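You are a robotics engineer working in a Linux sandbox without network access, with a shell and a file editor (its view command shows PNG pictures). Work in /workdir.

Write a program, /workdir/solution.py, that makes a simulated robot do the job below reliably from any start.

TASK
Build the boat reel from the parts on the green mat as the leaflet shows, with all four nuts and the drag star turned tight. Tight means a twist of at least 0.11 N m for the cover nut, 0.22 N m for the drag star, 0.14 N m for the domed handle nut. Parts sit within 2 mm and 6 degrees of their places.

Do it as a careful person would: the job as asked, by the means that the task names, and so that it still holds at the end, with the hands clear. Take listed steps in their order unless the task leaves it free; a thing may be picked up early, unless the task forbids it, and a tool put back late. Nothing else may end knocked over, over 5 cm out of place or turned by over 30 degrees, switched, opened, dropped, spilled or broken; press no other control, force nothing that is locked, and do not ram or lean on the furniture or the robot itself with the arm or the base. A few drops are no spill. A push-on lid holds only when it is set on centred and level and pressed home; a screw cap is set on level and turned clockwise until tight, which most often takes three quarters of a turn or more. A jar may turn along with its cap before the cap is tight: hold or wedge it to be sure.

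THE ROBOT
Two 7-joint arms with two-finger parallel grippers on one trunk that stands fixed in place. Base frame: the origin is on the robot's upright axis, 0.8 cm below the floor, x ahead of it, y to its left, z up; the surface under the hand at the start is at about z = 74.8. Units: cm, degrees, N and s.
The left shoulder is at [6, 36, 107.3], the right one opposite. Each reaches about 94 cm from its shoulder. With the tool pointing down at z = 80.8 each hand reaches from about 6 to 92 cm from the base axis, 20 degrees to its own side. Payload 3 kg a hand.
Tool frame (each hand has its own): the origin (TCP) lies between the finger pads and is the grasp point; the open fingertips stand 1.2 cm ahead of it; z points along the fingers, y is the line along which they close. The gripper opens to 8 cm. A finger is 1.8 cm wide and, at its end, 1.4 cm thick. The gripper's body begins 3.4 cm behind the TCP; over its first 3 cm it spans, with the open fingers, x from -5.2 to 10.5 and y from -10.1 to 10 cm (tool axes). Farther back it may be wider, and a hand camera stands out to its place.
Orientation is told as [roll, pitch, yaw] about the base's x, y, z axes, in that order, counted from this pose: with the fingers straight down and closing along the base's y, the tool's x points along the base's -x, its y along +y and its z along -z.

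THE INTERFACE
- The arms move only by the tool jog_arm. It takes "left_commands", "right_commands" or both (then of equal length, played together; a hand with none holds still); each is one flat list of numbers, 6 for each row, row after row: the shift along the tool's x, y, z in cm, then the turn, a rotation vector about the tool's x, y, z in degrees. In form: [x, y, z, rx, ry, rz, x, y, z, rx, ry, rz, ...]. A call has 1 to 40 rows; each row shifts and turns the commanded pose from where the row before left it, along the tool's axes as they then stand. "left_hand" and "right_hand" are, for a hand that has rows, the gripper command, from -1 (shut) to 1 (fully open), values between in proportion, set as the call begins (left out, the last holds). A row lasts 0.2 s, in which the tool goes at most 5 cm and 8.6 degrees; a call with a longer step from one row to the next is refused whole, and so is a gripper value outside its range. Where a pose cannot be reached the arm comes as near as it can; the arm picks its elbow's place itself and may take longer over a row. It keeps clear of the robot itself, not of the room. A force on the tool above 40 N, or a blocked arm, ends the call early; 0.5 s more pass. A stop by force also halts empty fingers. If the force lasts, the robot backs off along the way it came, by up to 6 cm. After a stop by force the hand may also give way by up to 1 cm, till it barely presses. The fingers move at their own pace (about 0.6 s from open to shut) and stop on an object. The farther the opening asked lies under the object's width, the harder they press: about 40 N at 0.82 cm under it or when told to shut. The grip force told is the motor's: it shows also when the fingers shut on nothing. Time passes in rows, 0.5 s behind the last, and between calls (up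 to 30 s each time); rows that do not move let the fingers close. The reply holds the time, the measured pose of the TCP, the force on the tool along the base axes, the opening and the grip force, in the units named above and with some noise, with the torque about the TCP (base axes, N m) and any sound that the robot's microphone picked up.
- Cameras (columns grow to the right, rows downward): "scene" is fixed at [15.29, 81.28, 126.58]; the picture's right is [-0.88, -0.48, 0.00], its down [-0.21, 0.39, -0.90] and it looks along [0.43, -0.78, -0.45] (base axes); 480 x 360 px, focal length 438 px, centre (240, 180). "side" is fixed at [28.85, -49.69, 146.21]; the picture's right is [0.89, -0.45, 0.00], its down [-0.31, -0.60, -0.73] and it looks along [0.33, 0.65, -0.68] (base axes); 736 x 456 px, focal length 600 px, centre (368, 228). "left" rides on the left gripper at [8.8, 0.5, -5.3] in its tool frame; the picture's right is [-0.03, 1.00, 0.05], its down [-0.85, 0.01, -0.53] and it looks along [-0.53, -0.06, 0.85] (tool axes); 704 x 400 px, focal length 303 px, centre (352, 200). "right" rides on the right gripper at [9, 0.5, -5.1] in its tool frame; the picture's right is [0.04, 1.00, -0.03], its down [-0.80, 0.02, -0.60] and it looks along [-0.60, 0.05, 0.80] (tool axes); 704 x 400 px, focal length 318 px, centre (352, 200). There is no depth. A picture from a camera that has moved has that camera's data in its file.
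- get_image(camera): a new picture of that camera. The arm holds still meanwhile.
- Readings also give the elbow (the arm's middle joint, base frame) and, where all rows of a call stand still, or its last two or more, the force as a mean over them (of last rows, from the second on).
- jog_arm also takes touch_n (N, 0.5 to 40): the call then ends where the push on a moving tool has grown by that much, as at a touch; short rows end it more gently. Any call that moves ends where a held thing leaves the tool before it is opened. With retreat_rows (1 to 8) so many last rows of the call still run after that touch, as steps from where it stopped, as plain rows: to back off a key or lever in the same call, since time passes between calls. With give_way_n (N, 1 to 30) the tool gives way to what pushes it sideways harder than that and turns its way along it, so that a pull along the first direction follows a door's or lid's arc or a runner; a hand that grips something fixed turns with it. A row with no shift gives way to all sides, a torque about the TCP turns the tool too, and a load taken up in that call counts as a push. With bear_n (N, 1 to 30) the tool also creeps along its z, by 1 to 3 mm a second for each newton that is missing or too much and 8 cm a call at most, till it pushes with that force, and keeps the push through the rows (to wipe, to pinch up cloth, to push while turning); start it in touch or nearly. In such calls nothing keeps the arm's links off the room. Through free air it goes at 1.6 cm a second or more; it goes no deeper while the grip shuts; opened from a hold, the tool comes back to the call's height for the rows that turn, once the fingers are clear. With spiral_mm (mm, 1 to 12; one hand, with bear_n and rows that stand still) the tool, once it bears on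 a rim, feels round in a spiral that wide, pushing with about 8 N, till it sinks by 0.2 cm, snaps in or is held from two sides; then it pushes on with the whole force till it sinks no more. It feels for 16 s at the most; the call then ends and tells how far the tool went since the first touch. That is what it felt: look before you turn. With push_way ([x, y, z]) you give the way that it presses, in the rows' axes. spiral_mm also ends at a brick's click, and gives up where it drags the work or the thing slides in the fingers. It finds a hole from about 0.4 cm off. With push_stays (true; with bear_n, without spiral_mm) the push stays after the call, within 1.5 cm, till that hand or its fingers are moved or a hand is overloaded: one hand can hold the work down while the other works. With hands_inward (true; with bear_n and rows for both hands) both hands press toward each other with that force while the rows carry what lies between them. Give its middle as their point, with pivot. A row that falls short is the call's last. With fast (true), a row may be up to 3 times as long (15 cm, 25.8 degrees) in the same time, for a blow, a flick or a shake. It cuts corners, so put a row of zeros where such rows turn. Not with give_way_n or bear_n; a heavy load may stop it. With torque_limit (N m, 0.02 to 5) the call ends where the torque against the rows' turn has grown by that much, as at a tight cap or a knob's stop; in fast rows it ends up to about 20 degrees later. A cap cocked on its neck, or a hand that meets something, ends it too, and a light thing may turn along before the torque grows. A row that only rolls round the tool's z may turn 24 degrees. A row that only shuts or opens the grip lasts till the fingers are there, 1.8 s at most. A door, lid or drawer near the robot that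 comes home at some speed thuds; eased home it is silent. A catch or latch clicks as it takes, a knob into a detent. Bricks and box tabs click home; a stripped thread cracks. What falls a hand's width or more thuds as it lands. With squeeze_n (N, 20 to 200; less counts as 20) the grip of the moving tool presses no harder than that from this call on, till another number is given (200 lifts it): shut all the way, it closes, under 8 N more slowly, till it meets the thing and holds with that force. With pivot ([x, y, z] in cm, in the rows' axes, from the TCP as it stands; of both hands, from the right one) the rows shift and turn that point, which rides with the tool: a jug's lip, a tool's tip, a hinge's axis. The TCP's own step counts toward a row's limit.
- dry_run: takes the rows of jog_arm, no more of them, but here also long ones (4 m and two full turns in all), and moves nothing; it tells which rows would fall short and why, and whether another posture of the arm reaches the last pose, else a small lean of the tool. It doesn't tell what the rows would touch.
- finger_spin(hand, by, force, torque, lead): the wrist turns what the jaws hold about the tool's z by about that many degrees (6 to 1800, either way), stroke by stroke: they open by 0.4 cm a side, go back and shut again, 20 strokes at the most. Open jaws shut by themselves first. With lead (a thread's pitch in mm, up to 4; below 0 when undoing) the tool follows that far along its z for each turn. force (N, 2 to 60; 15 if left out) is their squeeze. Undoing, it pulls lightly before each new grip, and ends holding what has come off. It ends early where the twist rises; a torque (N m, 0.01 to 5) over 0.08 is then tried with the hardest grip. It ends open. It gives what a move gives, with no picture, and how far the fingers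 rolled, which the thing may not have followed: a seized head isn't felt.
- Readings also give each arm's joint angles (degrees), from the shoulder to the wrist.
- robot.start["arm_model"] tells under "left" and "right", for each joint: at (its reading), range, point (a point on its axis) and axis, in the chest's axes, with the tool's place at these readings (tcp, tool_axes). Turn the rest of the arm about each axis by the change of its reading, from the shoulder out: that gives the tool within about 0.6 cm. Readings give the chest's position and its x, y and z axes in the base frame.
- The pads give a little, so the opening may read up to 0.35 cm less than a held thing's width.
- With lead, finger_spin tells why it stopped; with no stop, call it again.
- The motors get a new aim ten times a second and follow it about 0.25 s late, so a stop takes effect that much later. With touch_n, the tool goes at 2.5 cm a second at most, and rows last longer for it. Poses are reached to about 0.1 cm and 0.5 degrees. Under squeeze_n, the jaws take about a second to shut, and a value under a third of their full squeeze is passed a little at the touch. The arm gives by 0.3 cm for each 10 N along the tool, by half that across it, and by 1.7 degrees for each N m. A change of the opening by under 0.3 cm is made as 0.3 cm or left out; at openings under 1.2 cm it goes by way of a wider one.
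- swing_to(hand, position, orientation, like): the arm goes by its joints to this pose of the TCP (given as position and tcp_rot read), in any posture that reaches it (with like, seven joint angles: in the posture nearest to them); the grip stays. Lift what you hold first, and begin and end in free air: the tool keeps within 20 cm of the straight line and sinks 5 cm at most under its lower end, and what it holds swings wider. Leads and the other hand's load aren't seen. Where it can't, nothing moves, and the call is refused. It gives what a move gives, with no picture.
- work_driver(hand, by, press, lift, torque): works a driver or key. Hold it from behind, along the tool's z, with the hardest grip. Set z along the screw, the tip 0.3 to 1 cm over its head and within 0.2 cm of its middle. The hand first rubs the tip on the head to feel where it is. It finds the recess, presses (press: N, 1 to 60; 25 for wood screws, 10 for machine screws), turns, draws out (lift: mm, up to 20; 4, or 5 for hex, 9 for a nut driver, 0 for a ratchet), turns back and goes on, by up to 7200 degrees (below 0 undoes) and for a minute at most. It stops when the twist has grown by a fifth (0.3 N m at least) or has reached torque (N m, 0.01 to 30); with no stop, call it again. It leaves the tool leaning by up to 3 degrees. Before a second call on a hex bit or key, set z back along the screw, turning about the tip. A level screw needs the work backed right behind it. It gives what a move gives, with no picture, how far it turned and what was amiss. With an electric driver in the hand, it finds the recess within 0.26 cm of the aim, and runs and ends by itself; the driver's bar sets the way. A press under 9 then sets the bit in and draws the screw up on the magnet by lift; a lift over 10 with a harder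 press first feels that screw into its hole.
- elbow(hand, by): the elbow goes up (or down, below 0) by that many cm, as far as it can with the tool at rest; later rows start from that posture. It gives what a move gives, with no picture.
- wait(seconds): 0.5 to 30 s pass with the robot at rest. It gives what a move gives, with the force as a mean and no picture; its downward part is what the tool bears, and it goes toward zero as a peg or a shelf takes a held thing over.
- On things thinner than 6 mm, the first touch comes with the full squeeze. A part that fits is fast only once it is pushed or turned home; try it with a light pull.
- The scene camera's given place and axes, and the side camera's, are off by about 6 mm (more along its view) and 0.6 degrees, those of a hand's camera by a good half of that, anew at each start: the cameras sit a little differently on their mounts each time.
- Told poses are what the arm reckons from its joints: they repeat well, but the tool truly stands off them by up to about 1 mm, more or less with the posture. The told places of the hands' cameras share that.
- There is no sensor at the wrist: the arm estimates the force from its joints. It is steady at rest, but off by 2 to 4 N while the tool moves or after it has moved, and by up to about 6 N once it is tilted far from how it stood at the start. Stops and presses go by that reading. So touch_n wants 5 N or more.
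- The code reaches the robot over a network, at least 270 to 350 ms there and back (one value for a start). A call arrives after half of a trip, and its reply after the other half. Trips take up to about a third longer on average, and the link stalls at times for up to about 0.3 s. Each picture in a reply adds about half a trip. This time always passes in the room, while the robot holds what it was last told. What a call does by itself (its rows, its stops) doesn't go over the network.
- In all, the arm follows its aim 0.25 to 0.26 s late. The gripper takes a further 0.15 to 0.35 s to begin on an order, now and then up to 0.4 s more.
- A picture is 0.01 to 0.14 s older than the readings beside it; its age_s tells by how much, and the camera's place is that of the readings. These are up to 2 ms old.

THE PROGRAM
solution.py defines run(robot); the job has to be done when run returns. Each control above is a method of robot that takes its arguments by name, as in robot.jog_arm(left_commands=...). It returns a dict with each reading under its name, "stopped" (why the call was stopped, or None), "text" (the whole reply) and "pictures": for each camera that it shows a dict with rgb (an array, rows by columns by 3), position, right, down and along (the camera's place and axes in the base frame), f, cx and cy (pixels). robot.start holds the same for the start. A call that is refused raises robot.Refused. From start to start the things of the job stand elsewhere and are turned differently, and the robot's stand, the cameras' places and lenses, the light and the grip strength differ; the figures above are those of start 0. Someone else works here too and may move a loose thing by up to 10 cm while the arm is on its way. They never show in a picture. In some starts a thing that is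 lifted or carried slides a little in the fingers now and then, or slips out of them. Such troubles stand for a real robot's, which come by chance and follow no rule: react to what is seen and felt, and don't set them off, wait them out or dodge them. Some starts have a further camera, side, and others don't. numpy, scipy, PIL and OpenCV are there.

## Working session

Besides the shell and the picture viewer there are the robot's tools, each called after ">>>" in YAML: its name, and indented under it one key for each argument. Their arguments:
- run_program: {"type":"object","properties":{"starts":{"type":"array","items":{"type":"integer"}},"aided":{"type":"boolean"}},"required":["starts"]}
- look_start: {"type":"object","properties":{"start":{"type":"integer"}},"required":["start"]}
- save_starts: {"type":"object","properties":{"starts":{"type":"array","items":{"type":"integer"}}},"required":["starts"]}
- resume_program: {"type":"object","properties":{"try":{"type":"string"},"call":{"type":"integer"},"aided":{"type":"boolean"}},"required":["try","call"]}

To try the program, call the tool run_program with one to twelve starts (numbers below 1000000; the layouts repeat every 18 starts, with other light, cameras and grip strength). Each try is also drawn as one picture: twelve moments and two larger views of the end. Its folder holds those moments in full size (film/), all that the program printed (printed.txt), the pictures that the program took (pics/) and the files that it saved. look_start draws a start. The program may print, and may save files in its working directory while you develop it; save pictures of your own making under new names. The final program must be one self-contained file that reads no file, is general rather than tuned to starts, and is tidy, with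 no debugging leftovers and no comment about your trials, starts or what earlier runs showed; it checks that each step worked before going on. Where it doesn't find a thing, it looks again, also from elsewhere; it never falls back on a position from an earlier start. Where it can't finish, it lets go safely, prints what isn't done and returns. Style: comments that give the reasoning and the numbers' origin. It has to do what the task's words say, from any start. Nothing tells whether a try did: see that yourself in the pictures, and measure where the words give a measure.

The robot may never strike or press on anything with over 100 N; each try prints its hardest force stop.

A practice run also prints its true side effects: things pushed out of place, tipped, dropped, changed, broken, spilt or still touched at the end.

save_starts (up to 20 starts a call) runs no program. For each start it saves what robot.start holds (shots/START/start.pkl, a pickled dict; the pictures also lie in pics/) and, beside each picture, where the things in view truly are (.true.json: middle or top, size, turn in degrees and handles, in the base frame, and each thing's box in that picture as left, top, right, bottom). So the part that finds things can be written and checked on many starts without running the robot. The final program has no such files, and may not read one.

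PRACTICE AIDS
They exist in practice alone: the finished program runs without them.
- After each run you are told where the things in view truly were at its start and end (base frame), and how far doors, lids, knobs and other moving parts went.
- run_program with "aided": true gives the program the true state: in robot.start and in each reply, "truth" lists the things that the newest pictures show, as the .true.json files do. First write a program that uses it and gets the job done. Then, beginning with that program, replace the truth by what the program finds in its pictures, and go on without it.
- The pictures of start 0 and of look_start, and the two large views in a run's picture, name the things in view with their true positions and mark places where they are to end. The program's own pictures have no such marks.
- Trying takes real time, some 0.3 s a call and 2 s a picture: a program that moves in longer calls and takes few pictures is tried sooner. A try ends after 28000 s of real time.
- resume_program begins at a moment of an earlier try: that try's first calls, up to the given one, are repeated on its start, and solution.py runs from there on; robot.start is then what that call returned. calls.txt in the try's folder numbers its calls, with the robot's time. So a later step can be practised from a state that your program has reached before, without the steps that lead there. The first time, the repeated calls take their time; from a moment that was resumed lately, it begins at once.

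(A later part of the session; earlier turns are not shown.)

>>> run_program:
  starts: [36,37,38,39,40,41,42,43,44,45,46,47]
  aided: true

```text
start 36: the simulator could not run this start; take another

start 37: the simulator could not run this start; take another

start 38: the simulator could not run this start; take another

start 39: the program did not end by itself; ended at 90 s after 50 calls; force stops 0; side effects: none; picture: runs/022_start39/film.png
truly, at the start (base frame, cm): red sealed bearing middle [58.9, 17.6, 73.6], turned 10.0 degrees; boat reel spool middle [54.8, 5.2, 76.6], turned 123.0 degrees; gear bridge middle [46.4, 19.9, 76.7], turned 51.0 degrees; pinion gear middle [59.4, 12.5, 73.8], turned -115.0 degrees; dark ratchet wheel middle [67.7, -29.1, 75.2], turned -88.0 degrees; brass drive gear middle [41.4, -19.2, 73.6], turned -164.0 degrees; carbon drag disc middle [59.9, -29.3, 75.1], turned -88.0 degrees; pressure plate middle [67.7, 7.3, 73.5], turned -116.0 degrees; gear cover middle [68.6, 17.0, 74.9], turned -106.0 degrees; white spacer sleeve middle [52.4, -9.7, 73.9], turned -73.0 degrees; twin grip handle middle [45.4, -6.3, 74.5], turned -113.0 degrees; cover nut middle [47.5, -16.5, 73.7], turned -67.0 degrees; cover nut middle [51.5, -24.8, 73.7], turned -65.0 degrees; cover nut middle [51.5, -3.1, 73.7], turned 62.0 degrees; drag star middle [70.4, -10.2, 73.6], turned -68.0 degrees; domed handle nut middle [46.7, -26.4, 73.8], turned 10.0 degrees
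truly, at the end (base frame, cm): red sealed bearing middle [58.9, 17.6, 73.6], turned 10.0 degrees; boat reel spool middle [54.8, 5.2, 76.6], turned 123.0 degrees; gear bridge middle [46.4, 19.9, 76.7], turned 51.0 degrees; pinion gear middle [59.4, 12.5, 73.8], turned -115.0 degrees; dark ratchet wheel middle [67.7, -29.1, 75.2], turned -88.0 degrees; brass drive gear middle [41.4, -19.2, 73.6], turned -164.0 degrees; carbon drag disc middle [59.9, -29.3, 75.1], turned -88.0 degrees; pressure plate middle [67.7, 7.3, 73.5], turned -116.0 degrees; gear cover middle [68.6, 17.0, 74.9], turned -106.0 degrees; white spacer sleeve middle [52.4, -9.7, 73.9], turned -73.0 degrees; twin grip handle middle [45.4, -6.3, 74.5], turned -113.0 degrees; cover nut middle [47.5, -16.5, 73.7], turned -67.0 degrees; cover nut middle [51.5, -24.8, 73.7], turned -65.0 degrees; cover nut middle [51.5, -3.1, 73.7], turned 62.0 degrees; drag star middle [70.4, -10.2, 73.6], turned -68.0 degrees; domed handle nut middle [46.7, -26.4, 73.8], turned 10.0 degrees

start 40: the simulator could not run this start; take another

start 41: the program ran to its end; ended at 2192 s after 721 calls; force stops 0; side effects: none; picture: runs/022_start41/film.png
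truly, at the start (base frame, cm): red sealed bearing middle [38.5, 11.7, 75.3], turned 36.0 degrees; boat reel spool middle [70.2, -6.1, 78.5], turned -88.0 degrees; gear bridge middle [37.1, 31.5, 78.4], turned -46.0 degrees; pinion gear middle [44.3, -19.3, 75.5], turned -47.0 degrees; dark ratchet wheel middle [71.9, -14.8, 76.9], turned -109.0 degrees; brass drive gear middle [37.9, -9.0, 75.3], turned 18.0 degrees; carbon drag disc middle [64.2, -15.0, 76.8], turned 101.0 degrees; pressure plate middle [48.3, -15.0, 75.2], turned 110.0 degrees; gear cover middle [55.2, 27.7, 76.6], turned -52.0 degrees; white spacer sleeve middle [46.7, 30.0, 75.6], turned -92.0 degrees; twin grip handle middle [51.0, 1.3, 76.2], turned -50.0 degrees; cover nut middle [35.8, 3.9, 75.4], turned 105.0 degrees; cover nut middle [76.0, -21.0, 75.4], turned 50.0 degrees; cover nut middle [65.8, 16.1, 75.4], turned 92.0 degrees; drag star middle [39.9, 2.7, 75.3], turned -161.0 degrees; domed handle nut middle [46.2, -6.0, 75.5], turned -40.0 degrees
truly, at the end (base frame, cm): red sealed bearing middle [57.5, 10.7, 77.6], turned -40.0 degrees; boat reel spool middle [57.5, 10.7, 80.8], turned 29.0 degrees; gear bridge middle [57.5, 10.6, 85.7], turned -86.0 degrees; dark ratchet wheel middle [55.0, 10.5, 82.8], turned 69.0 degrees; carbon drag disc middle [55.0, 10.4, 84.1], turned 103.0 degrees; pressure plate middle [55.0, 10.5, 84.6], turned -154.0 degrees; gear cover middle [57.5, 10.6, 84.5], turned -86.0 degrees; white spacer sleeve middle [46.7, 30.0, 75.6], turned -92.0 degrees; twin grip handle middle [51.0, 1.3, 76.2], turned -50.0 degrees; cover nut middle [55.5, 14.3, 85.7], turned -111.0 degrees; cover nut middle [52.4, -10.4, 75.4], turned 37.0 degrees; cover nut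 middle [61.6, 10.9, 85.7], turned -46.0 degrees; drag star middle [39.9, 2.7, 75.3], turned -161.0 degrees; domed handle nut middle [46.2, -6.0, 75.5], turned -40.0 degrees; black sealed bearing middle [41.0, -59.0, 75.2], turned -114.0 degrees; scrap tray middle [48.0, 63.1, 75.9], turned -48.0 degrees
FAILED bearing it is not where it was seen before
FAILED cover nut it turns on without getting tight
FAILED cover nut it slipped out of the fingers
FAILED cover nut its thread does not take
FAILED cover nut its thread does not take
FAILED cover nut its thread does not take
FAILED cover nut its thread does not take
Stopped: its thread does not take. Not done: cover nut, cover nut, spacer sleeve, drag star, handle, handle nut

start 42: the program ran to its end; ended at 913 s after 332 calls; force stops 0; side effects: none; picture: runs/022_start42/film.png
truly, at the start (base frame, cm): red sealed bearing middle [49.2, -18.8, 74.9], turned 112.0 degrees; boat reel spool middle [76.9, -29.0, 78.1], turned -120.0 degrees; gear bridge middle [60.9, 11.8, 78.0], turned -157.0 degrees; pinion gear middle [63.5, 0.1, 75.1], turned 121.0 degrees; dark ratchet wheel middle [73.5, -37.4, 76.5], turned -114.0 degrees; brass drive gear middle [56.2, -26.0, 74.9], turned 93.0 degrees; carbon drag disc middle [66.8, -33.3, 76.4], turned -134.0 degrees; pressure plate middle [55.6, -27.9, 75.6], turned -66.0 degrees; gear cover middle [86.0, 5.4, 76.2], turned 22.0 degrees; white spacer sleeve middle [47.8, -34.3, 75.2], turned -78.0 degrees; twin grip handle middle [59.8, -11.7, 75.8], turned -32.0 degrees; cover nut middle [68.4, -17.2, 75.0], turned 84.0 degrees; cover nut middle [81.8, -2.9, 75.0], turned -33.0 degrees; cover nut middle [62.4, -8.3, 75.0], turned -36.0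 degrees; drag star middle [54.0, -2.4, 74.9], turned 107.0 degrees; domed handle nut middle [52.4, -33.4, 75.1], turned 170.0 degrees
truly, at the end (base frame, cm): red sealed bearing middle [72.8, -9.4, 77.2], turned -12.0 degrees; boat reel spool middle [72.8, -9.4, 80.5], turned -19.0 degrees; gear bridge middle [72.8, -9.5, 85.5], turned -101.0 degrees; pinion gear middle [59.6, 11.8, 75.1], turned 138.0 degrees; dark ratchet wheel middle [70.3, -9.0, 82.5], turned 3.0 degrees; brass drive gear middle [56.2, -26.0, 74.9], turned 93.0 degrees; carbon drag disc middle [66.8, -33.3, 76.4], turned -134.0 degrees; pressure plate middle [57.6, -18.4, 74.8], turned -159.0 degrees; gear cover middle [73.8, 9.6, 76.2], turned 80.0 degrees; white spacer sleeve middle [47.8, -34.3, 75.2], turned -78.0 degrees; twin grip handle middle [59.8, -11.7, 75.8], turned -32.0 degrees; cover nut middle [59.7, -2.4, 75.0], turned -151.0 degrees; cover nut middle [59.8, 3.7, 75.0], turned 154.0 degrees; cover nut middle [62.4, -8.3, 75.0], turned -36.0 degrees; drag star middle [54.0, -2.4, 74.9], turned 107.0 degrees; domed handle nut middle [52.4, -33.4, 75.1], turned 170.0 degrees
FAILED pinion it is not where it was seen before
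FAILED pinion row 1 steps farther than a row can; nothing moved
FAILED pinion row 1 steps farther than a row can; nothing moved
FAILED pinion it is not where it was seen before
FAILED pinion row 1 steps farther than a row can; nothing moved
FAILED pinion row 1 steps farther than a row can; nothing moved
Stopped: row 1 steps farther than a row can; nothing moved. Not done: pinion, drive gear, drag disc, pressure plate, gear cover, cover nut, cover nut, cover nut, spacer sleeve, drag star, handle, handle nut

start 43: the program ran to its end; ended at 1967 s after 682 calls; force stops 0; side effects: none; picture: runs/022_start43/film.png
truly, at the start (base frame, cm): red sealed bearing middle [54.7, 1.4, 73.6], turned -90.0 degrees; boat reel spool middle [67.7, -14.0, 76.8], turned -68.0 degrees; gear bridge middle [50.9, 24.0, 76.7], turned -26.0 degrees; pinion gear middle [47.2, 13.2, 73.9], turned -175.0 degrees; dark ratchet wheel middle [72.3, -21.8, 75.3], turned -55.0 degrees; brass drive gear middle [51.4, 9.9, 73.6], turned 165.0 degrees; carbon drag disc middle [65.0, -24.5, 75.2], turned 103.0 degrees; pressure plate middle [74.8, 10.7, 73.6], turned -147.0 degrees; gear cover middle [70.8, 30.7, 75.0], turned -141.0 degrees; white spacer sleeve middle [75.8, 14.9, 74.0], turned -165.0 degrees; twin grip handle middle [45.9, -21.3, 74.6], turned 102.0 degrees; cover nut middle [46.8, -1.9, 73.7], turned -47.0 degrees; cover nut middle [43.5, -6.0, 73.7], turned 112.0 degrees; cover nut middle [63.2, 16.9, 73.7], turned -119.0 degrees; drag star middle [56.6, 14.0, 73.6], turned -117.0 degrees; domed handle nut middle [78.9, -0.3, 73.9], turned 8.0 degrees
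truly, at the end (base frame, cm): red sealed bearing middle [65.3, 2.2, 75.9], turned -145.0 degrees; boat reel spool middle [65.3, 2.2, 79.2], turned -38.0 degrees; gear bridge middle [65.3, 2.2, 84.1], turned -97.0 degrees; pinion gear middle [65.3, 2.2, 81.7], turned -33.0 degrees; dark ratchet wheel middle [62.8, 2.5, 81.2], turned -54.0 degrees; brass drive gear middle [62.8, 2.5, 81.9], turned -155.0 degrees; carbon drag disc middle [62.8, 2.5, 82.4], turned -131.0 degrees; pressure plate middle [62.8, 2.5, 83.0], turned -132.0 degrees; gear cover middle [65.3, 2.2, 82.8], turned -96.0 degrees; white spacer sleeve middle [62.7, 2.5, 84.2], turned 175.0 degrees; twin grip handle middle [62.8, 2.5, 87.7], turned 83.0 degrees; cover nut middle [69.4, 1.7, 84.1], turned 146.0 degrees; cover nut middle [63.1, -1.3, 84.1], turned -118.0 degrees; cover nut middle [64.0, 6.1, 84.1], turned -151.0 degrees; drag star middle [62.6, 2.5, 85.6], turned -179.0 degrees; domed handle nut middle [62.8, 2.5, 87.6], turned -4.0 degrees
FAILED pinion it slipped out of the fingers
The reel is built.

start 44: the simulator could not run this start; take another

start 45: the simulator could not run this start; take another

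start 46: the simulator could not run this start; take another

start 47: the simulator could not run this start; take another
```

```bash
cd /workdir; free -m; cat /sys/fs/cgroup/memory.max /sys/fs/cgroup/memory.peak /sys/fs/cgroup/memory.events 2>/dev/null; ls -la runs/022_*; cat runs/022_start39/printed.txt; tail -5 runs/022_start39/calls.txt; tail -5 runs/022_start39/dbg.txt
```

```text
               total        used        free      shared  buff/cache   available
Mem:            3984         353        3533          13         319        3630
Swap:              0           0           0
runs/022_start36:
total 116
drwxr-xr-x  4 agent agent  4096 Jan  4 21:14 .
drwxr-xr-x 47 agent agent  4096 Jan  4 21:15 ..
drwxr-xr-x  2 agent agent  4096 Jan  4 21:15 .link
-rw-r--r--  1 agent agent  3466 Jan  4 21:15 dbg.txt
drwxr-xr-x  2 agent agent  4096 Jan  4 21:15 pics
-rw-r--r--  1 agent agent     0 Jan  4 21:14 printed.txt
-rw-r--r--  1 agent agent 96412 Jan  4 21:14 solution.py

runs/022_start37:
total 116
drwxr-xr-x  4 agent agent  4096 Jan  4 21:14 .
drwxr-xr-x 47 agent agent  4096 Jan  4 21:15 ..
drwxr-xr-x  2 agent agent  4096 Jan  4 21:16 .link
-rw-r--r--  1 agent agent  3458 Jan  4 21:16 dbg.txt
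drwxr-xr-x  2 agent agent  4096 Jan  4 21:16 pics
-rw-r--r--  1 agent agent     0 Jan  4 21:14 printed.txt
-rw-r--r--  1 agent agent 96412 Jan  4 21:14 solution.py

runs/022_start38:
total 120
drwxr-xr-x  4 agent agent  4096 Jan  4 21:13 .
drwxr-xr-x 47 agent agent  4096 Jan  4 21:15 ..
drwxr-xr-x  2 agent agent  4096 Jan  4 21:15 .link
-rw-r--r--  1 agent agent  4458 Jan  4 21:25 dbg.txt
drwxr-xr-x  2 agent agent  4096 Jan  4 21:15 pics
-rw-r--r--  1 agent agent     0 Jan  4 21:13 printed.txt
-rw-r--r--  1 agent agent 96412 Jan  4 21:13 solution.py

runs/022_start39:
total 1668
drwxr-xr-x  4 agent agent    4096 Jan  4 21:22 .
drwxr-xr-x 47 agent agent    4096 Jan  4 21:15 ..
-rw-r--r--  1 agent agent     928 Jan  1  1970 calls.txt
-rw-r--r--  1 agent agent    4590 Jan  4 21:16 dbg.txt
drwxr-xr-x  2 agent agent    4096 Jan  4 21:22 film
-rw-r--r--  1 agent agent 1578921 Jan  1  1970 film.png
drwxr-xr-x  2 agent agent    4096 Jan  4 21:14 pics
-rw-r--r--  1 agent agent       0 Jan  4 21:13 printed.txt
-rw-r--r--  1 agent agent   96412 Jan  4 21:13 solution.py

runs/022_start40:
total 120
drwxr-xr-x  4 agent agent  4096 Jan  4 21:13 .
drwxr-xr-x 47 agent agent  4096 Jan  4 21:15 ..
drwxr-xr-x  2 agent agent  4096 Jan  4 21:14 .link
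-rw-r--r--  1 agent agent  4557 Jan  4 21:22 dbg.txt
drwxr-xr-x  2 agent agent  4096 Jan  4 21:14 pics
-rw-r--r--  1 agent agent     0 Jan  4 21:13 printed.txt
-rw-r--r--  1 agent agent 96412 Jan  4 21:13 solution.py

runs/022_start41:
total 64128
drwxr-xr-x  4 agent agent     4096 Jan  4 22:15 .
drwxr-xr-x 47 agent agent     4096 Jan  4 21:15 ..
-rw-r--r--  1 agent agent    14927 Jan  1  1970 calls.txt
-rw-r--r--  1 agent agent  8876313 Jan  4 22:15 ck.pkl
-rw-r--r--  1 agent agent    89787 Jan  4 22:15 dbg.txt
drwxr-xr-x  2 agent agent     4096 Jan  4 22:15 film
-rw-r--r--  1 agent agent  1491987 Jan  1  1970 film.png
-rw-r--r--  1 agent agent 55046744 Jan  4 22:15 log.pkl
drwxr-xr-x  2 agent agent    12288 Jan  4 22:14 pics
-rw-r--r--  1 agent agent      428 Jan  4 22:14 printed.txt
-rw-r--r--  1 agent agent    96412 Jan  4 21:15 solution.py
-rw-r--r--  1 agent agent     2923 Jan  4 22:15 state.pkl

runs/022_start42:
total 41632
drwxr-xr-x  4 agent agent     4096 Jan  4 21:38 .
drwxr-xr-x 47 agent agent     4096 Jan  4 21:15 ..
-rw-r--r--  1 agent agent     6601 Jan  1  1970 calls.txt
-rw-r--r--  1 agent agent  3755771 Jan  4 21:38 ck.pkl
-rw-r--r--  1 agent agent    36044 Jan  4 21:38 dbg.txt
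drwxr-xr-x  2 agent agent     4096 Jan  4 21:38 film
-rw-r--r--  1 agent agent  1339782 Jan  1  1970 film.png
-rw-r--r--  1 agent agent 37349094 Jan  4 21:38 log.pkl
drwxr-xr-x  2 agent agent    12288 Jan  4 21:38 pics
-rw-r--r--  1 agent agent      561 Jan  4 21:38 printed.txt
-rw-r--r--  1 agent agent    96412 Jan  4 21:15 solution.py
-rw-r--r--  1 agent agent     2923 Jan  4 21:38 state.pkl

runs/022_start43:
total 64932
drwxr-xr-x  4 agent agent     4096 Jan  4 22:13 .
drwxr-xr-x 47 agent agent     4096 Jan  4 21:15 ..
-rw-r--r--  1 agent agent    14091 Jan  1  1970 calls.txt
-rw-r--r--  1 agent agent 12829033 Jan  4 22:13 ck.pkl
-rw-r--r--  1 agent agent    88634 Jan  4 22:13 dbg.txt
drwxr-xr-x  2 agent agent     4096 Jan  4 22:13 film
-rw-r--r--  1 agent agent  1434720 Jan  1  1970 film.png
-rw-r--r--  1 agent agent 51977432 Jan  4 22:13 log.pkl
drwxr-xr-x  2 agent agent    12288 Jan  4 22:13 pics
-rw-r--r--  1 agent agent       63 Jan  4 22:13 printed.txt
-rw-r--r--  1 agent agent    96412 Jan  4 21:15 solution.py
-rw-r--r--  1 agent agent     2923 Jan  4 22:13 state.pkl

runs/022_start44:
total 116
drwxr-xr-x  4 agent agent  4096 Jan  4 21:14 .
drwxr-xr-x 47 agent agent  4096 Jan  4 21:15 ..
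drwxr-xr-x  2 agent agent  4096 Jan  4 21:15 .link
-rw-r--r--  1 agent agent  3366 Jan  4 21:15 dbg.txt
drwxr-xr-x  2 agent agent  4096 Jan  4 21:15 pics
-rw-r--r--  1 agent agent     0 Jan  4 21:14 printed.txt
-rw-r--r--  1 agent agent 96412 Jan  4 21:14 solution.py

runs/022_start45:
total 116
drwxr-xr-x  4 agent agent  4096 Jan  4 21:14 .
drwxr-xr-x 47 agent agent  4096 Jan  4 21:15 ..
drwxr-xr-x  2 agent agent  4096 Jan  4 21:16 .link
-rw-r--r--  1 agent agent  3389 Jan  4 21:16 dbg.txt
drwxr-xr-x  2 agent agent  4096 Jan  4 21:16 pics
-rw-r--r--  1 agent agent     0 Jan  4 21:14 printed.txt
-rw-r--r--  1 agent agent 96412 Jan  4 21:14 solution.py

runs/022_start46:
total 120
drwxr-xr-x  4 agent agent  4096 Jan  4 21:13 .
drwxr-xr-x 47 agent agent  4096 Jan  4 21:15 ..
drwxr-xr-x  2 agent agent  4096 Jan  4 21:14 .link
-rw-r--r--  1 agent agent  4519 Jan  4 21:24 dbg.txt
drwxr-xr-x  2 agent agent  4096 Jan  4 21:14 pics
-rw-r--r--  1 agent agent     0 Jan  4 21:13 printed.txt
-rw-r--r--  1 agent agent 96412 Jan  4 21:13 solution.py

runs/022_start47:
total 120
drwxr-xr-x  4 agent agent  4096 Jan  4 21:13 .
drwxr-xr-x 47 agent agent  4096 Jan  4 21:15 ..
drwxr-xr-x  2 agent agent  4096 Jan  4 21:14 .link
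-rw-r--r--  1 agent agent  4543 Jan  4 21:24 dbg.txt
drwxr-xr-x  2 agent agent  4096 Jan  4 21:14 pics
-rw-r--r--  1 agent agent     0 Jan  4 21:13 printed.txt
-rw-r--r--  1 agent agent 96412 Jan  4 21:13 solution.py
46 83.8 s get_image
47 86.1 s jog_arm
48 86.4 s get_image
49 89.3 s jog_arm
50 89.7 s get_image
  found 19 pinion 0.78 [59.4  12.55 73.18] t2 err [0.   0.05 0.08] t0
  found 19 handle nut 0.78 [ 46.65 -26.42  73.03] t0 err [-0.05 -0.02 -0.07] t0
  found 19 ratchet wheel 0.77 [ 67.69 -29.1   75.  ] t1 err [-0.01  0.    0.  ] t0
  found 19 drag star 0.75 [ 70.28 -10.07  73.02] t0 err [-0.12  0.13 -0.08] t0
  found 19 drag disc 0.66 [ 59.67 -29.48  74.1 ] t8 err [-0.23 -0.18 -0.9 ] t0
```

```bash
cd /workdir && cat dev/t_det.py dev/lib.py; dmesg 2>/dev/null | tail -3
```

```text
from lib import *
import lib,time,pickle
def stock(r):
    B,V,S=bench_of(r); t=time.time(); o=[]; TB=true_bodies(S['truth'],B.frame.scale)
    def debug(w,k,sc,b):
        e,tt,dz=min((norm((b.middle-t_['centre'])[:2]),t_['tilt'],b.skin[:,2].min()-t_['foot_top_z'][0]) for kk,tb,t_ in TB if kk is k)
        if sc<.65 or e>.35 or abs(b.pose.tilt-tt)>5 or tt>3 or abs(dz)>.35: o.append('%s %.2f e%.1f z%.1f t%.0f/%d'%(k.name,sc,e,dz,b.pose.tilt,tt))
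    lib.debug=debug
    for a in B.arms: balance(a.camera,a.cal,a.frame); a.first_views=a.cal
    cal=B.arms[0].cal+B.arms[1].cal; B.survey=lambda:[v for v in V[2:] if v not in cal and v.tag=='survey']; F=B.frame
    take_stock(B)
    o.append('MISSING %s'%[p.kind.name for p in B.parts if not p.body]); o.append('leaf %s %ds'%([(F.pose.inverse()(b.pose.p)[0].round(1).item(),round(b.pose.yaw-F.pose.yaw),round(b.shape[0].high[1]-b.shape[0].low[1])) for b in B.leaflets],time.time()-t))
    pickle.dump(dict(g=vars(B.ground),l=[(b.shape[0].low,b.shape[0].high,b.pose.p,b.pose.R) for b in B.leaflets],p=[p.body and (p.body.pose.p,p.body.pose.R) for p in B.parts]),open('/tmp/stock_%d_%d.pkl'%r,'wb'))
    print(r,'; '.join(o),flush=True)
    return B,V,S
def cached(r):
    B,V,S=bench_of(r); D=pickle.load(open('/tmp/stock_%d_%d.pkl'%r,'rb')); B.ground=Ground.__new__(Ground); vars(B.ground).update(D['g'])
    B.leaflets=[Body(Shape([Block(a,b)]),Pose(p,R)) for a,b,p,R in D['l']]
    for p,d in zip(B.parts,D['p']): p.body=d and Body(p.kind.shape,Pose(*d),B.frame.scale)
    return B,V,S
def each(f):
    from multiprocessing import Pool
    cv2.setNumThreads(1)
    with Pool(2) as p: p.map(f,eval(sys.argv[1]) if len(sys.argv)>1 else SURVEYS,1)
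def go(r): stock(r)
if __name__=='__main__': each(go)
import glob,sys
for f in sorted(glob.glob('/workdir/src/*.py')): exec(compile(open(f).read(),f,'exec'))
from vw import sv,zoom,load
def mkviews(L,cams=None):
    cams={} if cams is None else cams
    out=[]
    for p in L:
        if p['arm'] not in cams: cams[p['arm']]=Camera(Pose(p['p'],p['R']).inverse()*told_pose(p))
        out.append(View(p,cams[p['arm']],p['w']))
    return out,cams
def draw(view,bodies,size=500,pad=12,g=0.8,others=()):
    rows=[(b,b.edges(view,[o for o in bodies if o is not b]+list(others))) for b in bodies]
    uv=np.vstack([view.trace(b,r)[0] for b,r in rows])
    if not len(uv): return np.zeros((size,size,3),'u1')
    lo,hi=uv.min(0)-pad,uv.max(0)+pad; w=int(max(hi-lo)); c=((lo+hi-w)/2).astype(int); s=size/w
    im=zoom(view.rgb,c[0],c[1],w,w,s,g,False)
    for q in (uv-c+.5)*s-.5: cv2.circle(im,tuple(np.rint(q*4).astype(int)),5,(255,0,60),-1,cv2.LINE_AA,2)
    return im
def adjust_shape(scene, spread, reaches=(3,2.5,2,1.5,1.5,1.5)):
    spread = np.asarray(spread, float); x=np.zeros(len(spread))
    def allrows(v,b): return np.vstack([e for s in b.shape for e in s.edges(b.local(v.pose.p))])
    for reach in reaches:
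        found=[]
        for v,b,others in scene(x):
            rows=allrows(v,b); P=b.point(rows[:,:3]); m=v.shows(P)
            for o in (b,*others): m&=~o.hides(P,v.pose.p)
            uv,n=v.trace(b,rows[m]); found.append((m,n,*v.nearest_edges(uv,n,rows[m,6],reach),rows))
        def across(y):
            o=[]
            for (v,b,_),f in zip(scene(y),found):
                r=allrows(v,b); r=r if len(r)==len(f[0]) else f[4]
                o.append((v.project(b.point(r[f[0],:3]))*f[1]).sum(1))
            return np.concatenate(o)
        here=across(x); J=np.array([(across(x+1e-5*e)-here)/1e-5 for e in np.eye(len(x))]).T
        off=np.concatenate([f[2] for f in found]); st=np.concatenate([f[3] for f in found]); step=np.zeros(len(x))
        for width in np.geomspace(reach,max(.4,reach/5),6):
            w=st/(1+((off-J@step)/width)**2)**2/.25; N=J.T@(J*w[:,None])+np.diag(spread**-2.)
            step=np.linalg.solve(N,J.T@(w*off)-x/spread**2)
        x=x+step
    return x,np.linalg.inv(N)
def measure(name,fn,D,p,yaw,s,views,sp=.1,freez=1e-4):
    K=list(D)
    def body(x): return Body(fn({k:D[k]+v for k,v in zip(K,x[4:])}),Pose(np.array(p)+x[:3],about_z(yaw+x[3])),s)
    b=body(np.zeros(4+len(K))); views=[v for v in views if len(b.edges(v))>15]
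    x,C=adjust_shape(lambda x:(lambda b:[(v,b,()) for v in views])(body(x)),[1,1,freez,3]+[2 if k.startswith('a_') else sp for k in K])
    b=body(x); print(name,len(views),b.pose.p,round(b.pose.yaw,2),'match %.2f'%match(b,views),{k:round(float(D[k]+v),3) for k,v in zip(K,x[4:])})
    views.sort(key=lambda v:-len(b.edges(v))/norm(v.pose.p-b.pose.p)**2)
    return b,views
def runviews(r):
    L=load(r); S=load(r,'state.pkl'); V,c=mkviews(L)
    for k in c: e=S['arms'][k]['error']; c[k].correction=Pose(e[:3],turn(e[3:])); vars(c[k]).update(S['arms'][k].get('more',{}))
    for i,(v,p) in enumerate(zip(V,L)): v.tag=p['tag']; v.log=p; v.id=i
    return V,S
TNAME={'bearing':'bearing','spool':'spool','bridge':'gear bridge','ratchet wheel':'ratchet','pinion':'pinion gear','drive gear':'brass drive gear','drag disc':'carbon','pressure plate':'pressure','gear cover':'gear cover','cover nut':'cover nut','spacer sleeve':'sleeve','drag star':'drag star','handle':'twin grip','handle nut':'domed'}
ALLK=[BEARING,SPOOL,BRIDGE,RATCHET,PINION,GEAR,DISC,PLATE,COVER,NUT,SLEEVE,STAR,HANDLE,CAP]
SURVEYS=[(16,s) for s in range(18,27)]+[(9,9),(9,13),(9,2),(9,6)]
class FakeRobot:
    Refused=Exception
    def __init__(s,n):
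        import tr; s.start=tr.start(n)
def bench_of(r):
    V,S=runviews(r); B=Bench(FakeRobot(r[1] if r[1]<36 else r[1]%18))
    for a in B.arms:
        W=[v for v in V if v.log['arm']==a.name]; a.camera=W[0].camera; f=S['arms'][a.name]['frame']; B.frame=a.frame=Body(FRAME,Pose(*f[:2]),f[2]); a.cal=W[1:6]
    return B,V,S
def true_bodies(T,s,dz=.06):
    return [(k,Body(k.shape,Pose([*t['centre'][:2],t['foot_top_z'][0]+dz],about_z(t['yaw']+(90 if k in (BRIDGE,COVER) else 0))),s),t) for k in ALLK for t in T if TNAME[k.name] in t['name']]
```

```bash
cd /workdir && grep -v '^  \[' runs/022_start43/dbg.txt | grep -v 'stroke \|found' | sed 's/  */ /g' | cut -c1-150
```

```text
 sighted 20 handle nut 0.81 [78.87 -0.32 73.11] t0 err [-0.03 -0.02 0.01] t0
 sighted 21 handle nut 0.80 [78.93 -0.37 73.25] t0 err [ 0.03 -0.07 0.15] t0
 sighted 22 handle nut 0.61 [78.92 -0.36 73.22] t0 err [ 0.02 -0.06 0.12] t0
 gripped 23 handle nut 0.38 w -0.12 load [-0.03 0. 0.04] err [ 0.04 -0.09 0.12] t0
 SLID 24 handle nut 0.10 0.45 [ 0.12 -0.01 0.09] [-0.1 6.9 -0. ] old err [-0.02 0.01 0.23] t0 new err [-0.15 0.04 0.17] t0
CHECKPOINT 0 67 784s
 sighted 25 bearing 0.90 [54.75 1.36 73.21] t0 err [ 0.05 -0.04 0.01] t0
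 sighted 26 bearing 0.89 [54.71 1.38 73.26] t0 err [ 0.01 -0.02 0.06] t0
 sighted 27 bearing 0.88 [54.73 1.38 73.25] t0 err [ 0.03 -0.02 0.05] t0
 gripped 28 bearing 0.84 w -0.17 load [0.01 0.01 0.08] err [ 0.01 -0.05 0.05] t0
 held 29 bearing 0.80 0.82 [-0.02 -0.02 -0. ] [ 0.5 -0.8 0. ] old err [0.07 0. 0.1 ] t0 new err [ 0.06 -0.02 0.1 ] t0
 held 30 bearing 0.48 0.49 [ 0. -0.04 -0. ] [ 3. -1. 0.1] old err [0.05 0. 0.08] t0 new err [ 0.01 -0.01 0.08] t0
 frame [ 0.04 -0.08 0.06] 0.05
 felt bearing (0, 0) [-0.04 -0.01 2.63] to 1.95 w 1.96
 felt bearing spiral [-0.01 0.01 2.15] to 2.35 w 1.96
pressed [0.04 0.08 3.16]
 placed 31 bearing 0.89 rise -0.05 lean 1.6 err [-0.01 0.04 -0.03] t0
CHECKPOINT 1 94 834s
 sighted 33 spool 0.78 [ 67.73 -13.98 73.55] t0 err [0.03 0.02 0.25] t0
 sighted 34 spool 0.76 [ 67.73 -13.98 73.5 ] t0 err [0.03 0.02 0.2 ] t0
 sighted 35 spool 0.81 [ 67.74 -13.98 73.48] t0 err [0.04 0.02 0.18] t0
 gripped 36 spool 0.79 w -0.04 load [ 0.08 -0.01 -0.02] err [0. 0.01 0.18] t0
 held 37 spool 0.78 0.82 [-0.06 -0.02 0.03] [ 0.3 -0.4 0. ] old err [-0.05 -0. 0.19] t0 new err [-0. 0.03 0.16] t0
 held 38 spool 0.71 0.76 [-0.02 -0.01 0.06] [0.2 0.1 0. ] old err [0.03 0.01 0.15] t0 new err [0.06 0.03 0.09] t0
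 frame [0.01 0.09 0.04] -0.16
 felt spool (0, 0) [0.04 0.05 2.64] to 2.15 w 0.87
 placed 39 spool 0.78 rise 0.10 lean 0.5 err [ 0. -0.02 0.1 ] t0
CHECKPOINT 2 117 881s
 sighted 41 bridge 0.89 [50.85 24.07 73.32] t0 err [-0.05 0.07 0.12] t0
 sighted 42 bridge 0.91 [50.83 24.07 73.34] t0 err [-0.07 0.07 0.14] t0
 sighted 43 bridge 0.94 [50.83 24.07 73.35] t0 err [-0.07 0.07 0.15] t0
 gripped 44 bridge 0.94 w 0.01 load [ 0.03 -0.01 -0.02] err [-0.08 0.08 0.15] t0
 held 45 bridge 0.89 0.90 [0.01 0.02 0. ] [-0.2 -0.1 0.1] old err [-0. 0.09 0.29] t0 new err [-0.02 0.08 0.29] t0
 held 46 bridge 0.92 0.93 [0.01 0.02 0. ] [-0.2 -0. 0.1] old err [0.01 0.1 0.24] t0 new err [-0.01 0.09 0.24] t0
 frame [-0.02 0.1 0.02] -0.03
 felt bridge (0, 0) [0.02 0. 7.75] to 7.20 w 0.90
 placed 47 bridge 0.85 rise 0.10 lean 0.2 err [ 0. -0.02 0.08] t0
CHECKPOINT 3 139 924s
 sighted 49 ratchet wheel 0.76 [ 72.35 -21.72 75.19] t0 err [0.05 0.08 0.09] t0
 sighted 50 ratchet wheel 0.93 [ 72.36 -21.7 75.16] t0 err [0.06 0.1 0.06] t0
 sighted 51 ratchet wheel 0.96 [ 72.38 -21.69 75.13] t0 err [0.08 0.11 0.03] t0
 gripped 52 ratchet wheel 0.75 w -0.15 load [-0.05 0. 0.04] err [0.07 0.14 0.03] t0
 held 53 ratchet wheel 0.75 0.75 [ 0. -0.01 -0. ] [-0.3 -0.3 -1. ] old err [-0. 0.08 0.13] t1 new err [-0. 0.08 0.13] t1
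 SLID 54 ratchet wheel 0.01 0.72 [-0.03 -0.01 0.21] [ 0.2 -0.5 -3.9] old err [0.01 0.09 0.25] t0 new err [0.03 0.1 0.04] t0
 frame [-0.03 0.09 0.13] -0.10
 felt ratchet wheel (0, 0) [-0.02 0.01 11.12] to 11.09 w 2.48
 placed 55 ratchet wheel 0.83 rise -0.26 lean 8.8 err [ 0.09 -0.02 -0.04] t0
CHECKPOINT 4 160 968s
 sighted 57 pinion 0.78 [47.12 13.26 73.22] t0 err [-0.08 0.06 0.12] t0
 sighted 58 pinion 0.62 [47.12 13.26 73.25] t0 err [-0.08 0.06 0.15] t0
 sighted 59 pinion 0.53 [47.09 13.26 73.22] t0 err [-0.11 0.06 0.12] t0
 gripped 60 pinion 0.66 w -0.15 load [-0.02 -0.01 0. ] err [-0.14 0.01 0.12] t0
FAILED it slipped out of the fingers
CHECKPOINT 4 173 999s
 sighted 64 pinion 0.83 [51.19 10.69 74.28] t0 err [ 0.09 -0.11 0.18] t0
 sighted 65 pinion 0.70 [51.16 10.71 74.24] t0 err [ 0.06 -0.09 0.14] t0
 sighted 66 pinion 0.60 [51.11 10.69 74.18] t0 err [ 0.01 -0.11 0.08] t0
 gripped 67 pinion 0.76 w -0.11 load [-0.09 0. 0.03] err [ 0. -0.05 0.08] t0
 held 68 pinion 0.75 0.74 [-0.03 -0. 0.03] [-0.1 0.6 -0. ] old err [0.02 0.01 0.1 ] t0 new err [0.05 0. 0.07] t0
 SLID 69 pinion 0.02 0.49 [-0.04 0.02 0.69] [-0.8 -2. -0. ] old err [0.02 0.02 0.11] t0 new err [ 0.06 0.04 -0.58] t0
 frame [-0. -0.06 0.13] 0.17
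 felt pinion (0, 0) [-0. 0.04 7.57] to 7.60 w 1.40
 placed 70 pinion 0.06 rise 1.09 lean 0.3 err [ 0.09 0.04 -0.07] t0
CHECKPOINT 5 202 1070s
 sighted 72 drive gear 0.89 [51.4 9.82 73.19] t0 err [-0. -0.08 -0.01] t0
 sighted 73 drive gear 0.72 [51.42 9.8 73.25] t0 err [ 0.02 -0.1 0.05] t0
 sighted 74 drive gear 0.65 [51.42 9.8 73.24] t0 err [ 0.02 -0.1 0.04] t0
 gripped 75 drive gear 0.68 w -0.13 load [ 0. -0. 0.05] err [ 0.01 -0.05 0.14] t0
 SLID 76 drive gear 0.51 0.67 [ 0.01 0.01 -0. ] [ 0.2 1.7 -0. ] old err [ 0.05 -0.02 0.09] t0 new err [ 0.06 -0.01 0.1 ] t0
 held 77 drive gear 0.68 0.68 [ 0. 0. -0.] [-0.1 0. -0. ] old err [ 0.04 -0.04 0.19] t1 new err [ 0.04 -0.04 0.19] t1
 frame [ 0. -0.1 0.19] -0.01
 felt drive gear (0, 0) [-0. -0.04 10.63] to 10.60 w 3.29
 placed 78 drive gear 0.64 rise 0.00 lean 3.4 err [-0.02 0.14 -0.08] t0
CHECKPOINT 6 223 1124s
 sighted 80 drag disc 0.84 [ 65.04 -24.39 75.19] t0 err [0.04 0.11 0.09] t0
 sighted 81 drag disc 0.74 [ 65.05 -24.42 75.16] t0 err [0.05 0.08 0.06] t0
 sighted 82 drag disc 0.69 [ 65.05 -24.43 75.13] t0 err [0.05 0.07 0.03] t0
 gripped 83 drag disc 0.60 w -0.17 load [-0.04 -0. 0. ] err [0.07 0.05 0.03] t0
 SLID 84 drag disc 0.61 0.86 [ 0. -0. 0.06] [ 0.4 -2.2 0. ] old err [0.07 0.07 0.03] t0 new err [ 0.07 0.07 -0.03] t0
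 held 85 drag disc 0.88 0.87 [-0. 0. 0.] [-0.1 -0.1 -0. ] old err [0. 0.13 0.13] t2 new err [0. 0.13 0.13] t2
 frame [0.01 0.06 0.14] 0.09
 felt drag disc (0, 0) [ 0. 0. 11.29] to 11.28 w 2.92
 placed 86 drag disc 0.88 rise 0.00 lean 0.6 err [-0.01 -0.02 -0.08] t0
CHECKPOINT 7 245 1180s
 sighted 88 pressure plate 0.77 [74.8 10.63 73.25] t0 err [-0. -0.07 0.15] t0
 sighted 89 pressure plate 0.78 [74.8 10.64 73.22] t0 err [ 0. -0.06 0.12] t0
 sighted 90 pressure plate 0.67 [74.81 10.66 73.25] t0 err [ 0.01 -0.04 0.15] t0
 gripped 91 pressure plate 0.70 w -0.06 load [ 0.01 -0.01 -0.07] err [0.02 0.01 0.05] t0
 held 92 pressure plate 0.63 0.69 [ 0.07 0.03 -0.04] [ 0.3 5.2 -0. ] old err [ 0.04 -0.04 0.05] t0 new err [0.1 0.01 0.09] t0
 held 93 pressure plate 0.65 0.70 [ 0.07 0.03 -0.04] [ 0.2 5.1 -0. ] old err [0.02 0.01 0.06] t0 new err [0.09 0.05 0.1 ] t0
 frame [ 0.04 -0.12 0.12] 0.09
 felt pressure plate (0, 0) [ 0.01 0.03 13.4 ] to 10.72 w 1.31
 felt pressure plate (0.06, 0) [ 0.02 0.03 10.76] to 10.72 w 1.31
 placed 94 pressure plate 0.72 rise -0.05 lean 3.1 err [-0.02 0.14 -0.12] t0
CHECKPOINT 8 269 1249s
 sighted 96 gear cover 0.87 [70.87 30.65 73.28] t0 err [ 0.07 -0.05 0.18] t0
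 sighted 97 gear cover 0.86 [70.9 30.64 73.21] t0 err [ 0.1 -0.06 0.11] t0
 sighted 98 gear cover 0.82 [70.9 30.63 73.22] t0 err [ 0.1 -0.07 0.12] t0
 gripped 99 gear cover 0.80 w -0.07 load [-0.03 -0. 0.06] err [0.12 0. 0.12] t0
 held 100 gear cover 0.79 0.79 [-0. -0.01 0. ] [ 0.1 -0.1 0.1] old err [0.07 0.04 0.12] t0 new err [0.07 0.03 0.12] t0
 held 101 gear cover 0.79 0.80 [-0.04 -0. 0.03] [ 0.2 -0.2 0.2] old err [ 0.05 -0.02 0.09] t0 new err [ 0.09 -0.02 0.06] t0
 frame [ 0.03 -0.04 0.15] 0.14
 felt gear cover (0, 0) [ 0.02 -0.03 7.97] to 7.60 w 2.02
 placed 102 gear cover 0.77 rise 0.00 lean 0.3 err [-0.01 0.04 -0.07] t0
CHECKPOINT 9 291 1302s
 sighted 104 cover nut 0.89 [46.79 -1.93 73.2 ] t0 err [-0.01 -0.03 0.1 ] t0
 sighted 105 cover nut 0.88 [46.86 -1.93 73.29] t0 err [ 0.06 -0.03 0.19] t0
 sighted 106 cover nut 0.87 [46.85 -1.92 73.28] t0 err [ 0.05 -0.02 0.18] t0
 gripped 107 cover nut 0.82 w -0.15 load [-0.03 0. 0.08] err [ 0.05 -0.11 0.18] t0
 held 108 cover nut 0.82 0.83 [ 0.03 0. -0. ] [ 0.1 0.9 -0. ] old err [-0.05 -0.09 0.12] t0 new err [-0.07 -0.11 0.12] t0
 held 109 cover nut 0.78 0.77 [ 0.02 0.01 -0. ] [-0.6 0.8 0. ] old err [-0.09 -0.05 0.15] t0 new err [-0.11 -0.06 0.15] t0
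 frame [ 0.01 -0.02 0.13] -0.17
 felt cover nut (0, 0) [-0.03 -0.03 11.18] to 10.60 w 1.47
 placed 110 cover nut 0.92 rise -0.00 lean 1.1 err [-0. 0.06 -0.06] t0
CHECKPOINT 10 346 1504s
 sighted 112 cover nut 0.89 [63.28 16.9 73.3 ] t0 err [ 0.08 -0. 0.2 ] t0
 sighted 113 cover nut 0.88 [63.26 16.92 73.34] t0 err [0.06 0.02 0.24] t0
 sighted 114 cover nut 0.87 [63.33 16.85 73.22] t0 err [ 0.13 -0.05 0.12] t0
 gripped 115 cover nut 0.84 w -0.10 load [-0.11 0. 0.14] err [ 0.06 -0.01 0.02] t0
 held 116 cover nut 0.72 0.72 [-0. 0.01 -0. ] [-0.2 -0.2 0. ] old err [ 0.05 -0.09 0.12] t0 new err [ 0.06 -0.08 0.12] t0
 held 117 cover nut 0.84 0.84 [-0.02 0.01 -0. ] [-0.3 -0.7 0. ] old err [ 0.1 -0.09 0.05] t0 new err [ 0.11 -0.09 0.05] t0
 frame [ 0.06 -0.05 0.14] 0.18
 felt cover nut (0, 0) [-0. -0.05 11.07] to 10.60 w 1.50
 placed 118 cover nut 0.92 rise 0.00 lean 0.9 err [-0.01 0.07 -0.06] t0
CHECKPOINT 11 419 1764s
 sighted 120 cover nut 0.89 [43.46 -6.1 73.2 ] t0 err [-0.04 -0.1 0.1 ] t0
 sighted 121 cover nut 0.80 [43.49 -6.09 73.23] t0 err [-0.01 -0.09 0.13] t0
 sighted 122 cover nut 0.72 [43.49 -6.1 73.23] t0 err [-0.01 -0.1 0.13] t0
 gripped 123 cover nut 0.80 w -0.10 load [ 0.08 0. -0.02] err [-0. -0.04 0.03] t0
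 held 124 cover nut 0.78 0.78 [ 0. -0. 0.] [ 0. 0.3 -0. ] old err [-0.03 -0.03 0.06] t0 new err [-0.03 -0.03 0.06] t0
 held 125 cover nut 0.78 0.78 [0. 0. 0.] [-0.2 0.4 0. ] old err [0.04 0.03 0.14] t0 new err [0.03 0.04 0.14] t0
 frame [ 0.02 -0.06 0.14] -0.01
 felt cover nut (0, 0) [-0.04 -0.01 11.09] to 10.60 w 1.50
 placed 126 cover nut 0.92 rise 0.05 lean 1.0 err [ 0.02 0.02 -0.06] t0
CHECKPOINT 12 495 2034s
 sighted 128 spacer sleeve 0.89 [75.87 14.94 73.29] t0 err [0.07 0.04 0.19] t0
 sighted 129 spacer sleeve 0.88 [75.95 14.96 73.15] t0 err [0.15 0.06 0.05] t0
 sighted 130 spacer sleeve 0.81 [75.92 14.95 73.2 ] t0 err [0.12 0.05 0.1 ] t0
 gripped 131 spacer sleeve 0.58 w -0.14 load [ 0.01 -0.02 -0.03] err [ 0.16 -0.02 0.1 ] t0
 held 132 spacer sleeve 0.51 0.47 [-0.01 -0.05 0.05] [ 1.4 1.2 -0.1] old err [ 0.09 -0.04 0.1 ] t0 new err [ 0.09 -0.08 0.05] t0
 held 133 spacer sleeve 0.53 0.58 [ 0.05 -0.01 0.05] [-0.2 7.2 0. ] old err [ 0.12 -0.06 0.04] t0 new err [ 0.07 -0.07 -0.01] t0
 frame [ 0.05 -0.05 0.15] 0.12
 felt spacer sleeve (0, 0) [ 0.01 -0.05 10.42] to 10.10 w 1.29
 placed 134 spacer sleeve 0.75 rise 0.05 lean 3.2 err [-0.02 0.04 -0.05] t0
CHECKPOINT 13 517 2127s
 sighted 136 drag star 0.74 [56.81 14.17 73.21] t0 err [0.21 0.17 0.01] t0
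 sighted 137 drag star 0.67 [56.8 14.15 73.17] t0 err [ 0.2 0.15 -0.03] t0
 sighted 138 drag star 0.67 [56.79 14.16 73.2 ] t0 err [ 0.19 0.16 -0. ] t0
 gripped 139 drag star 0.63 w 0.20 load [ 0.08 0.08 -0.01] err [0.17 0.21 0.1 ] t0
 SLID 140 drag star 0.22 0.64 [-0.04 0. 0.15] [-0.2 -0.2 -4.9] old err [-0.15 0.12 0.07] t0 new err [-0.13 0.16 -0.07] t0
 held 141 drag star 0.64 0.64 [-0.02 0.02 0. ] [-0.3 -0.4 -0.4] old err [-0.1 0.2 -0.11] t0 new err [-0.1 0.22 -0.11] t0
 frame [-0.02 -0.03 0.12] 0.05
 felt drag star (0, 0) [-0.01 0.02 13.85] to 12.20 w 4.21
 felt drag star (0.06, 0) [-0.01 -0.09 13.86] to 12.20 w 4.21
 felt drag star (-0.06, 0) [ 0.05 0.01 13.85] to 12.20 w 4.21
 felt drag star (0.12, 0) [-0.04 -0.03 13.84] to 12.20 w 4.21
 felt drag star (-0.12, 0) [ 0.17 0.1 13.19] to 12.20 w 4.21
 felt drag star (0.03, 0.06) [-0.03 -0.05 13.84] to 12.20 w 4.21
 felt drag star (-0.03, -0.06) [ 0.05 -0.06 13.83] to 12.20 w 4.21
 felt drag star (0.18, 0) [-0.05 -0.16 14.66] to 12.20 w 4.21
 felt drag star (-0.18, 0) [ 0.21 0.17 12.44] to 12.20 w 4.21
 placed 142 drag star 0.65 rise 0.05 lean 1.0 err [ 0.18 0.04 -0.11] t0
CHECKPOINT 14 598 3061s
 sighted 144 handle 0.78 [ 46.01 -21.41 73.1 ] t0 err [ 0.11 -0.11 -0.1 ] t0
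 sighted 145 handle 0.68 [ 45.97 -21.35 73.24] t0 err [ 0.07 -0.05 0.04] t0
 sighted 146 handle 0.64 [ 45.96 -21.33 73.28] t0 err [ 0.06 -0.03 0.08] t0
 gripped 147 handle 0.59 w -0.08 load [-0.03 0.01 -0.01] err [ 0.04 -0.03 0.08] t0
 held 148 handle 0.68 0.66 [-0.07 0.02 0.03] [-0.4 -0.3 -0.1] old err [ 0.08 -0.02 0.13] t0 new err [ 0.09 -0.09 0.1 ] t0
 held 149 handle 0.59 0.59 [-0.02 0.01 0. ] [-0.6 -0.1 0.1] old err [ 0.05 -0.04 0.14] t0 new err [ 0.06 -0.06 0.14] t0
 frame [ 0.07 -0.1 0.13] 0.09
 felt handle (0, 0) [ 0.03 0.03 13.95] to 13.00 w 1.47
 felt handle (0.06, 0) [-0.05 0.05 13.49] to 13.00 w 1.47
 placed 150 handle 0.67 rise 0.05 lean 1.2 err [-0.02 0.04 -0.15] t1
CHECKPOINT 15 621 3112s
 sighted 152 handle nut 0.83 [52.41 -8.88 73.24] t0 err [ 0.11 -0.08 0.04] t0
 sighted 153 handle nut 0.83 [52.4 -8.87 73.24] t0 err [ 0.1 -0.07 0.04] t0
 sighted 154 handle nut 0.82 [52.39 -8.88 73.22] t0 err [ 0.09 -0.08 0.02] t0
 gripped 155 handle nut 0.71 w -0.10 load [ 0.02 -0.01 0.07] err [0.05 0.03 0.02] t0
 held 156 handle nut 0.61 0.59 [-0.01 -0.01 -0. ] [-0.1 -0.3 -0. ] old err [ 0. -0.06 0.07] t1 new err [ 0.02 -0.06 0.07] t1
 held 157 handle nut 0.65 0.61 [ 0.01 0.11 -0. ] [-2.8 0.5 -0. ] old err [-0. -0.04 0.05] t0 new err [-0.1 0.01 0.05] t0
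 frame [-0.01 -0.04 0.15] -0.07
 felt handle nut (0, 0) [ 0.05 -0.06 14.52] to 14.00 w 1.75
 placed 158 handle nut 0.72 rise 0.05 lean 0.4 err [-0.02 0.04 -0.17] t0
```

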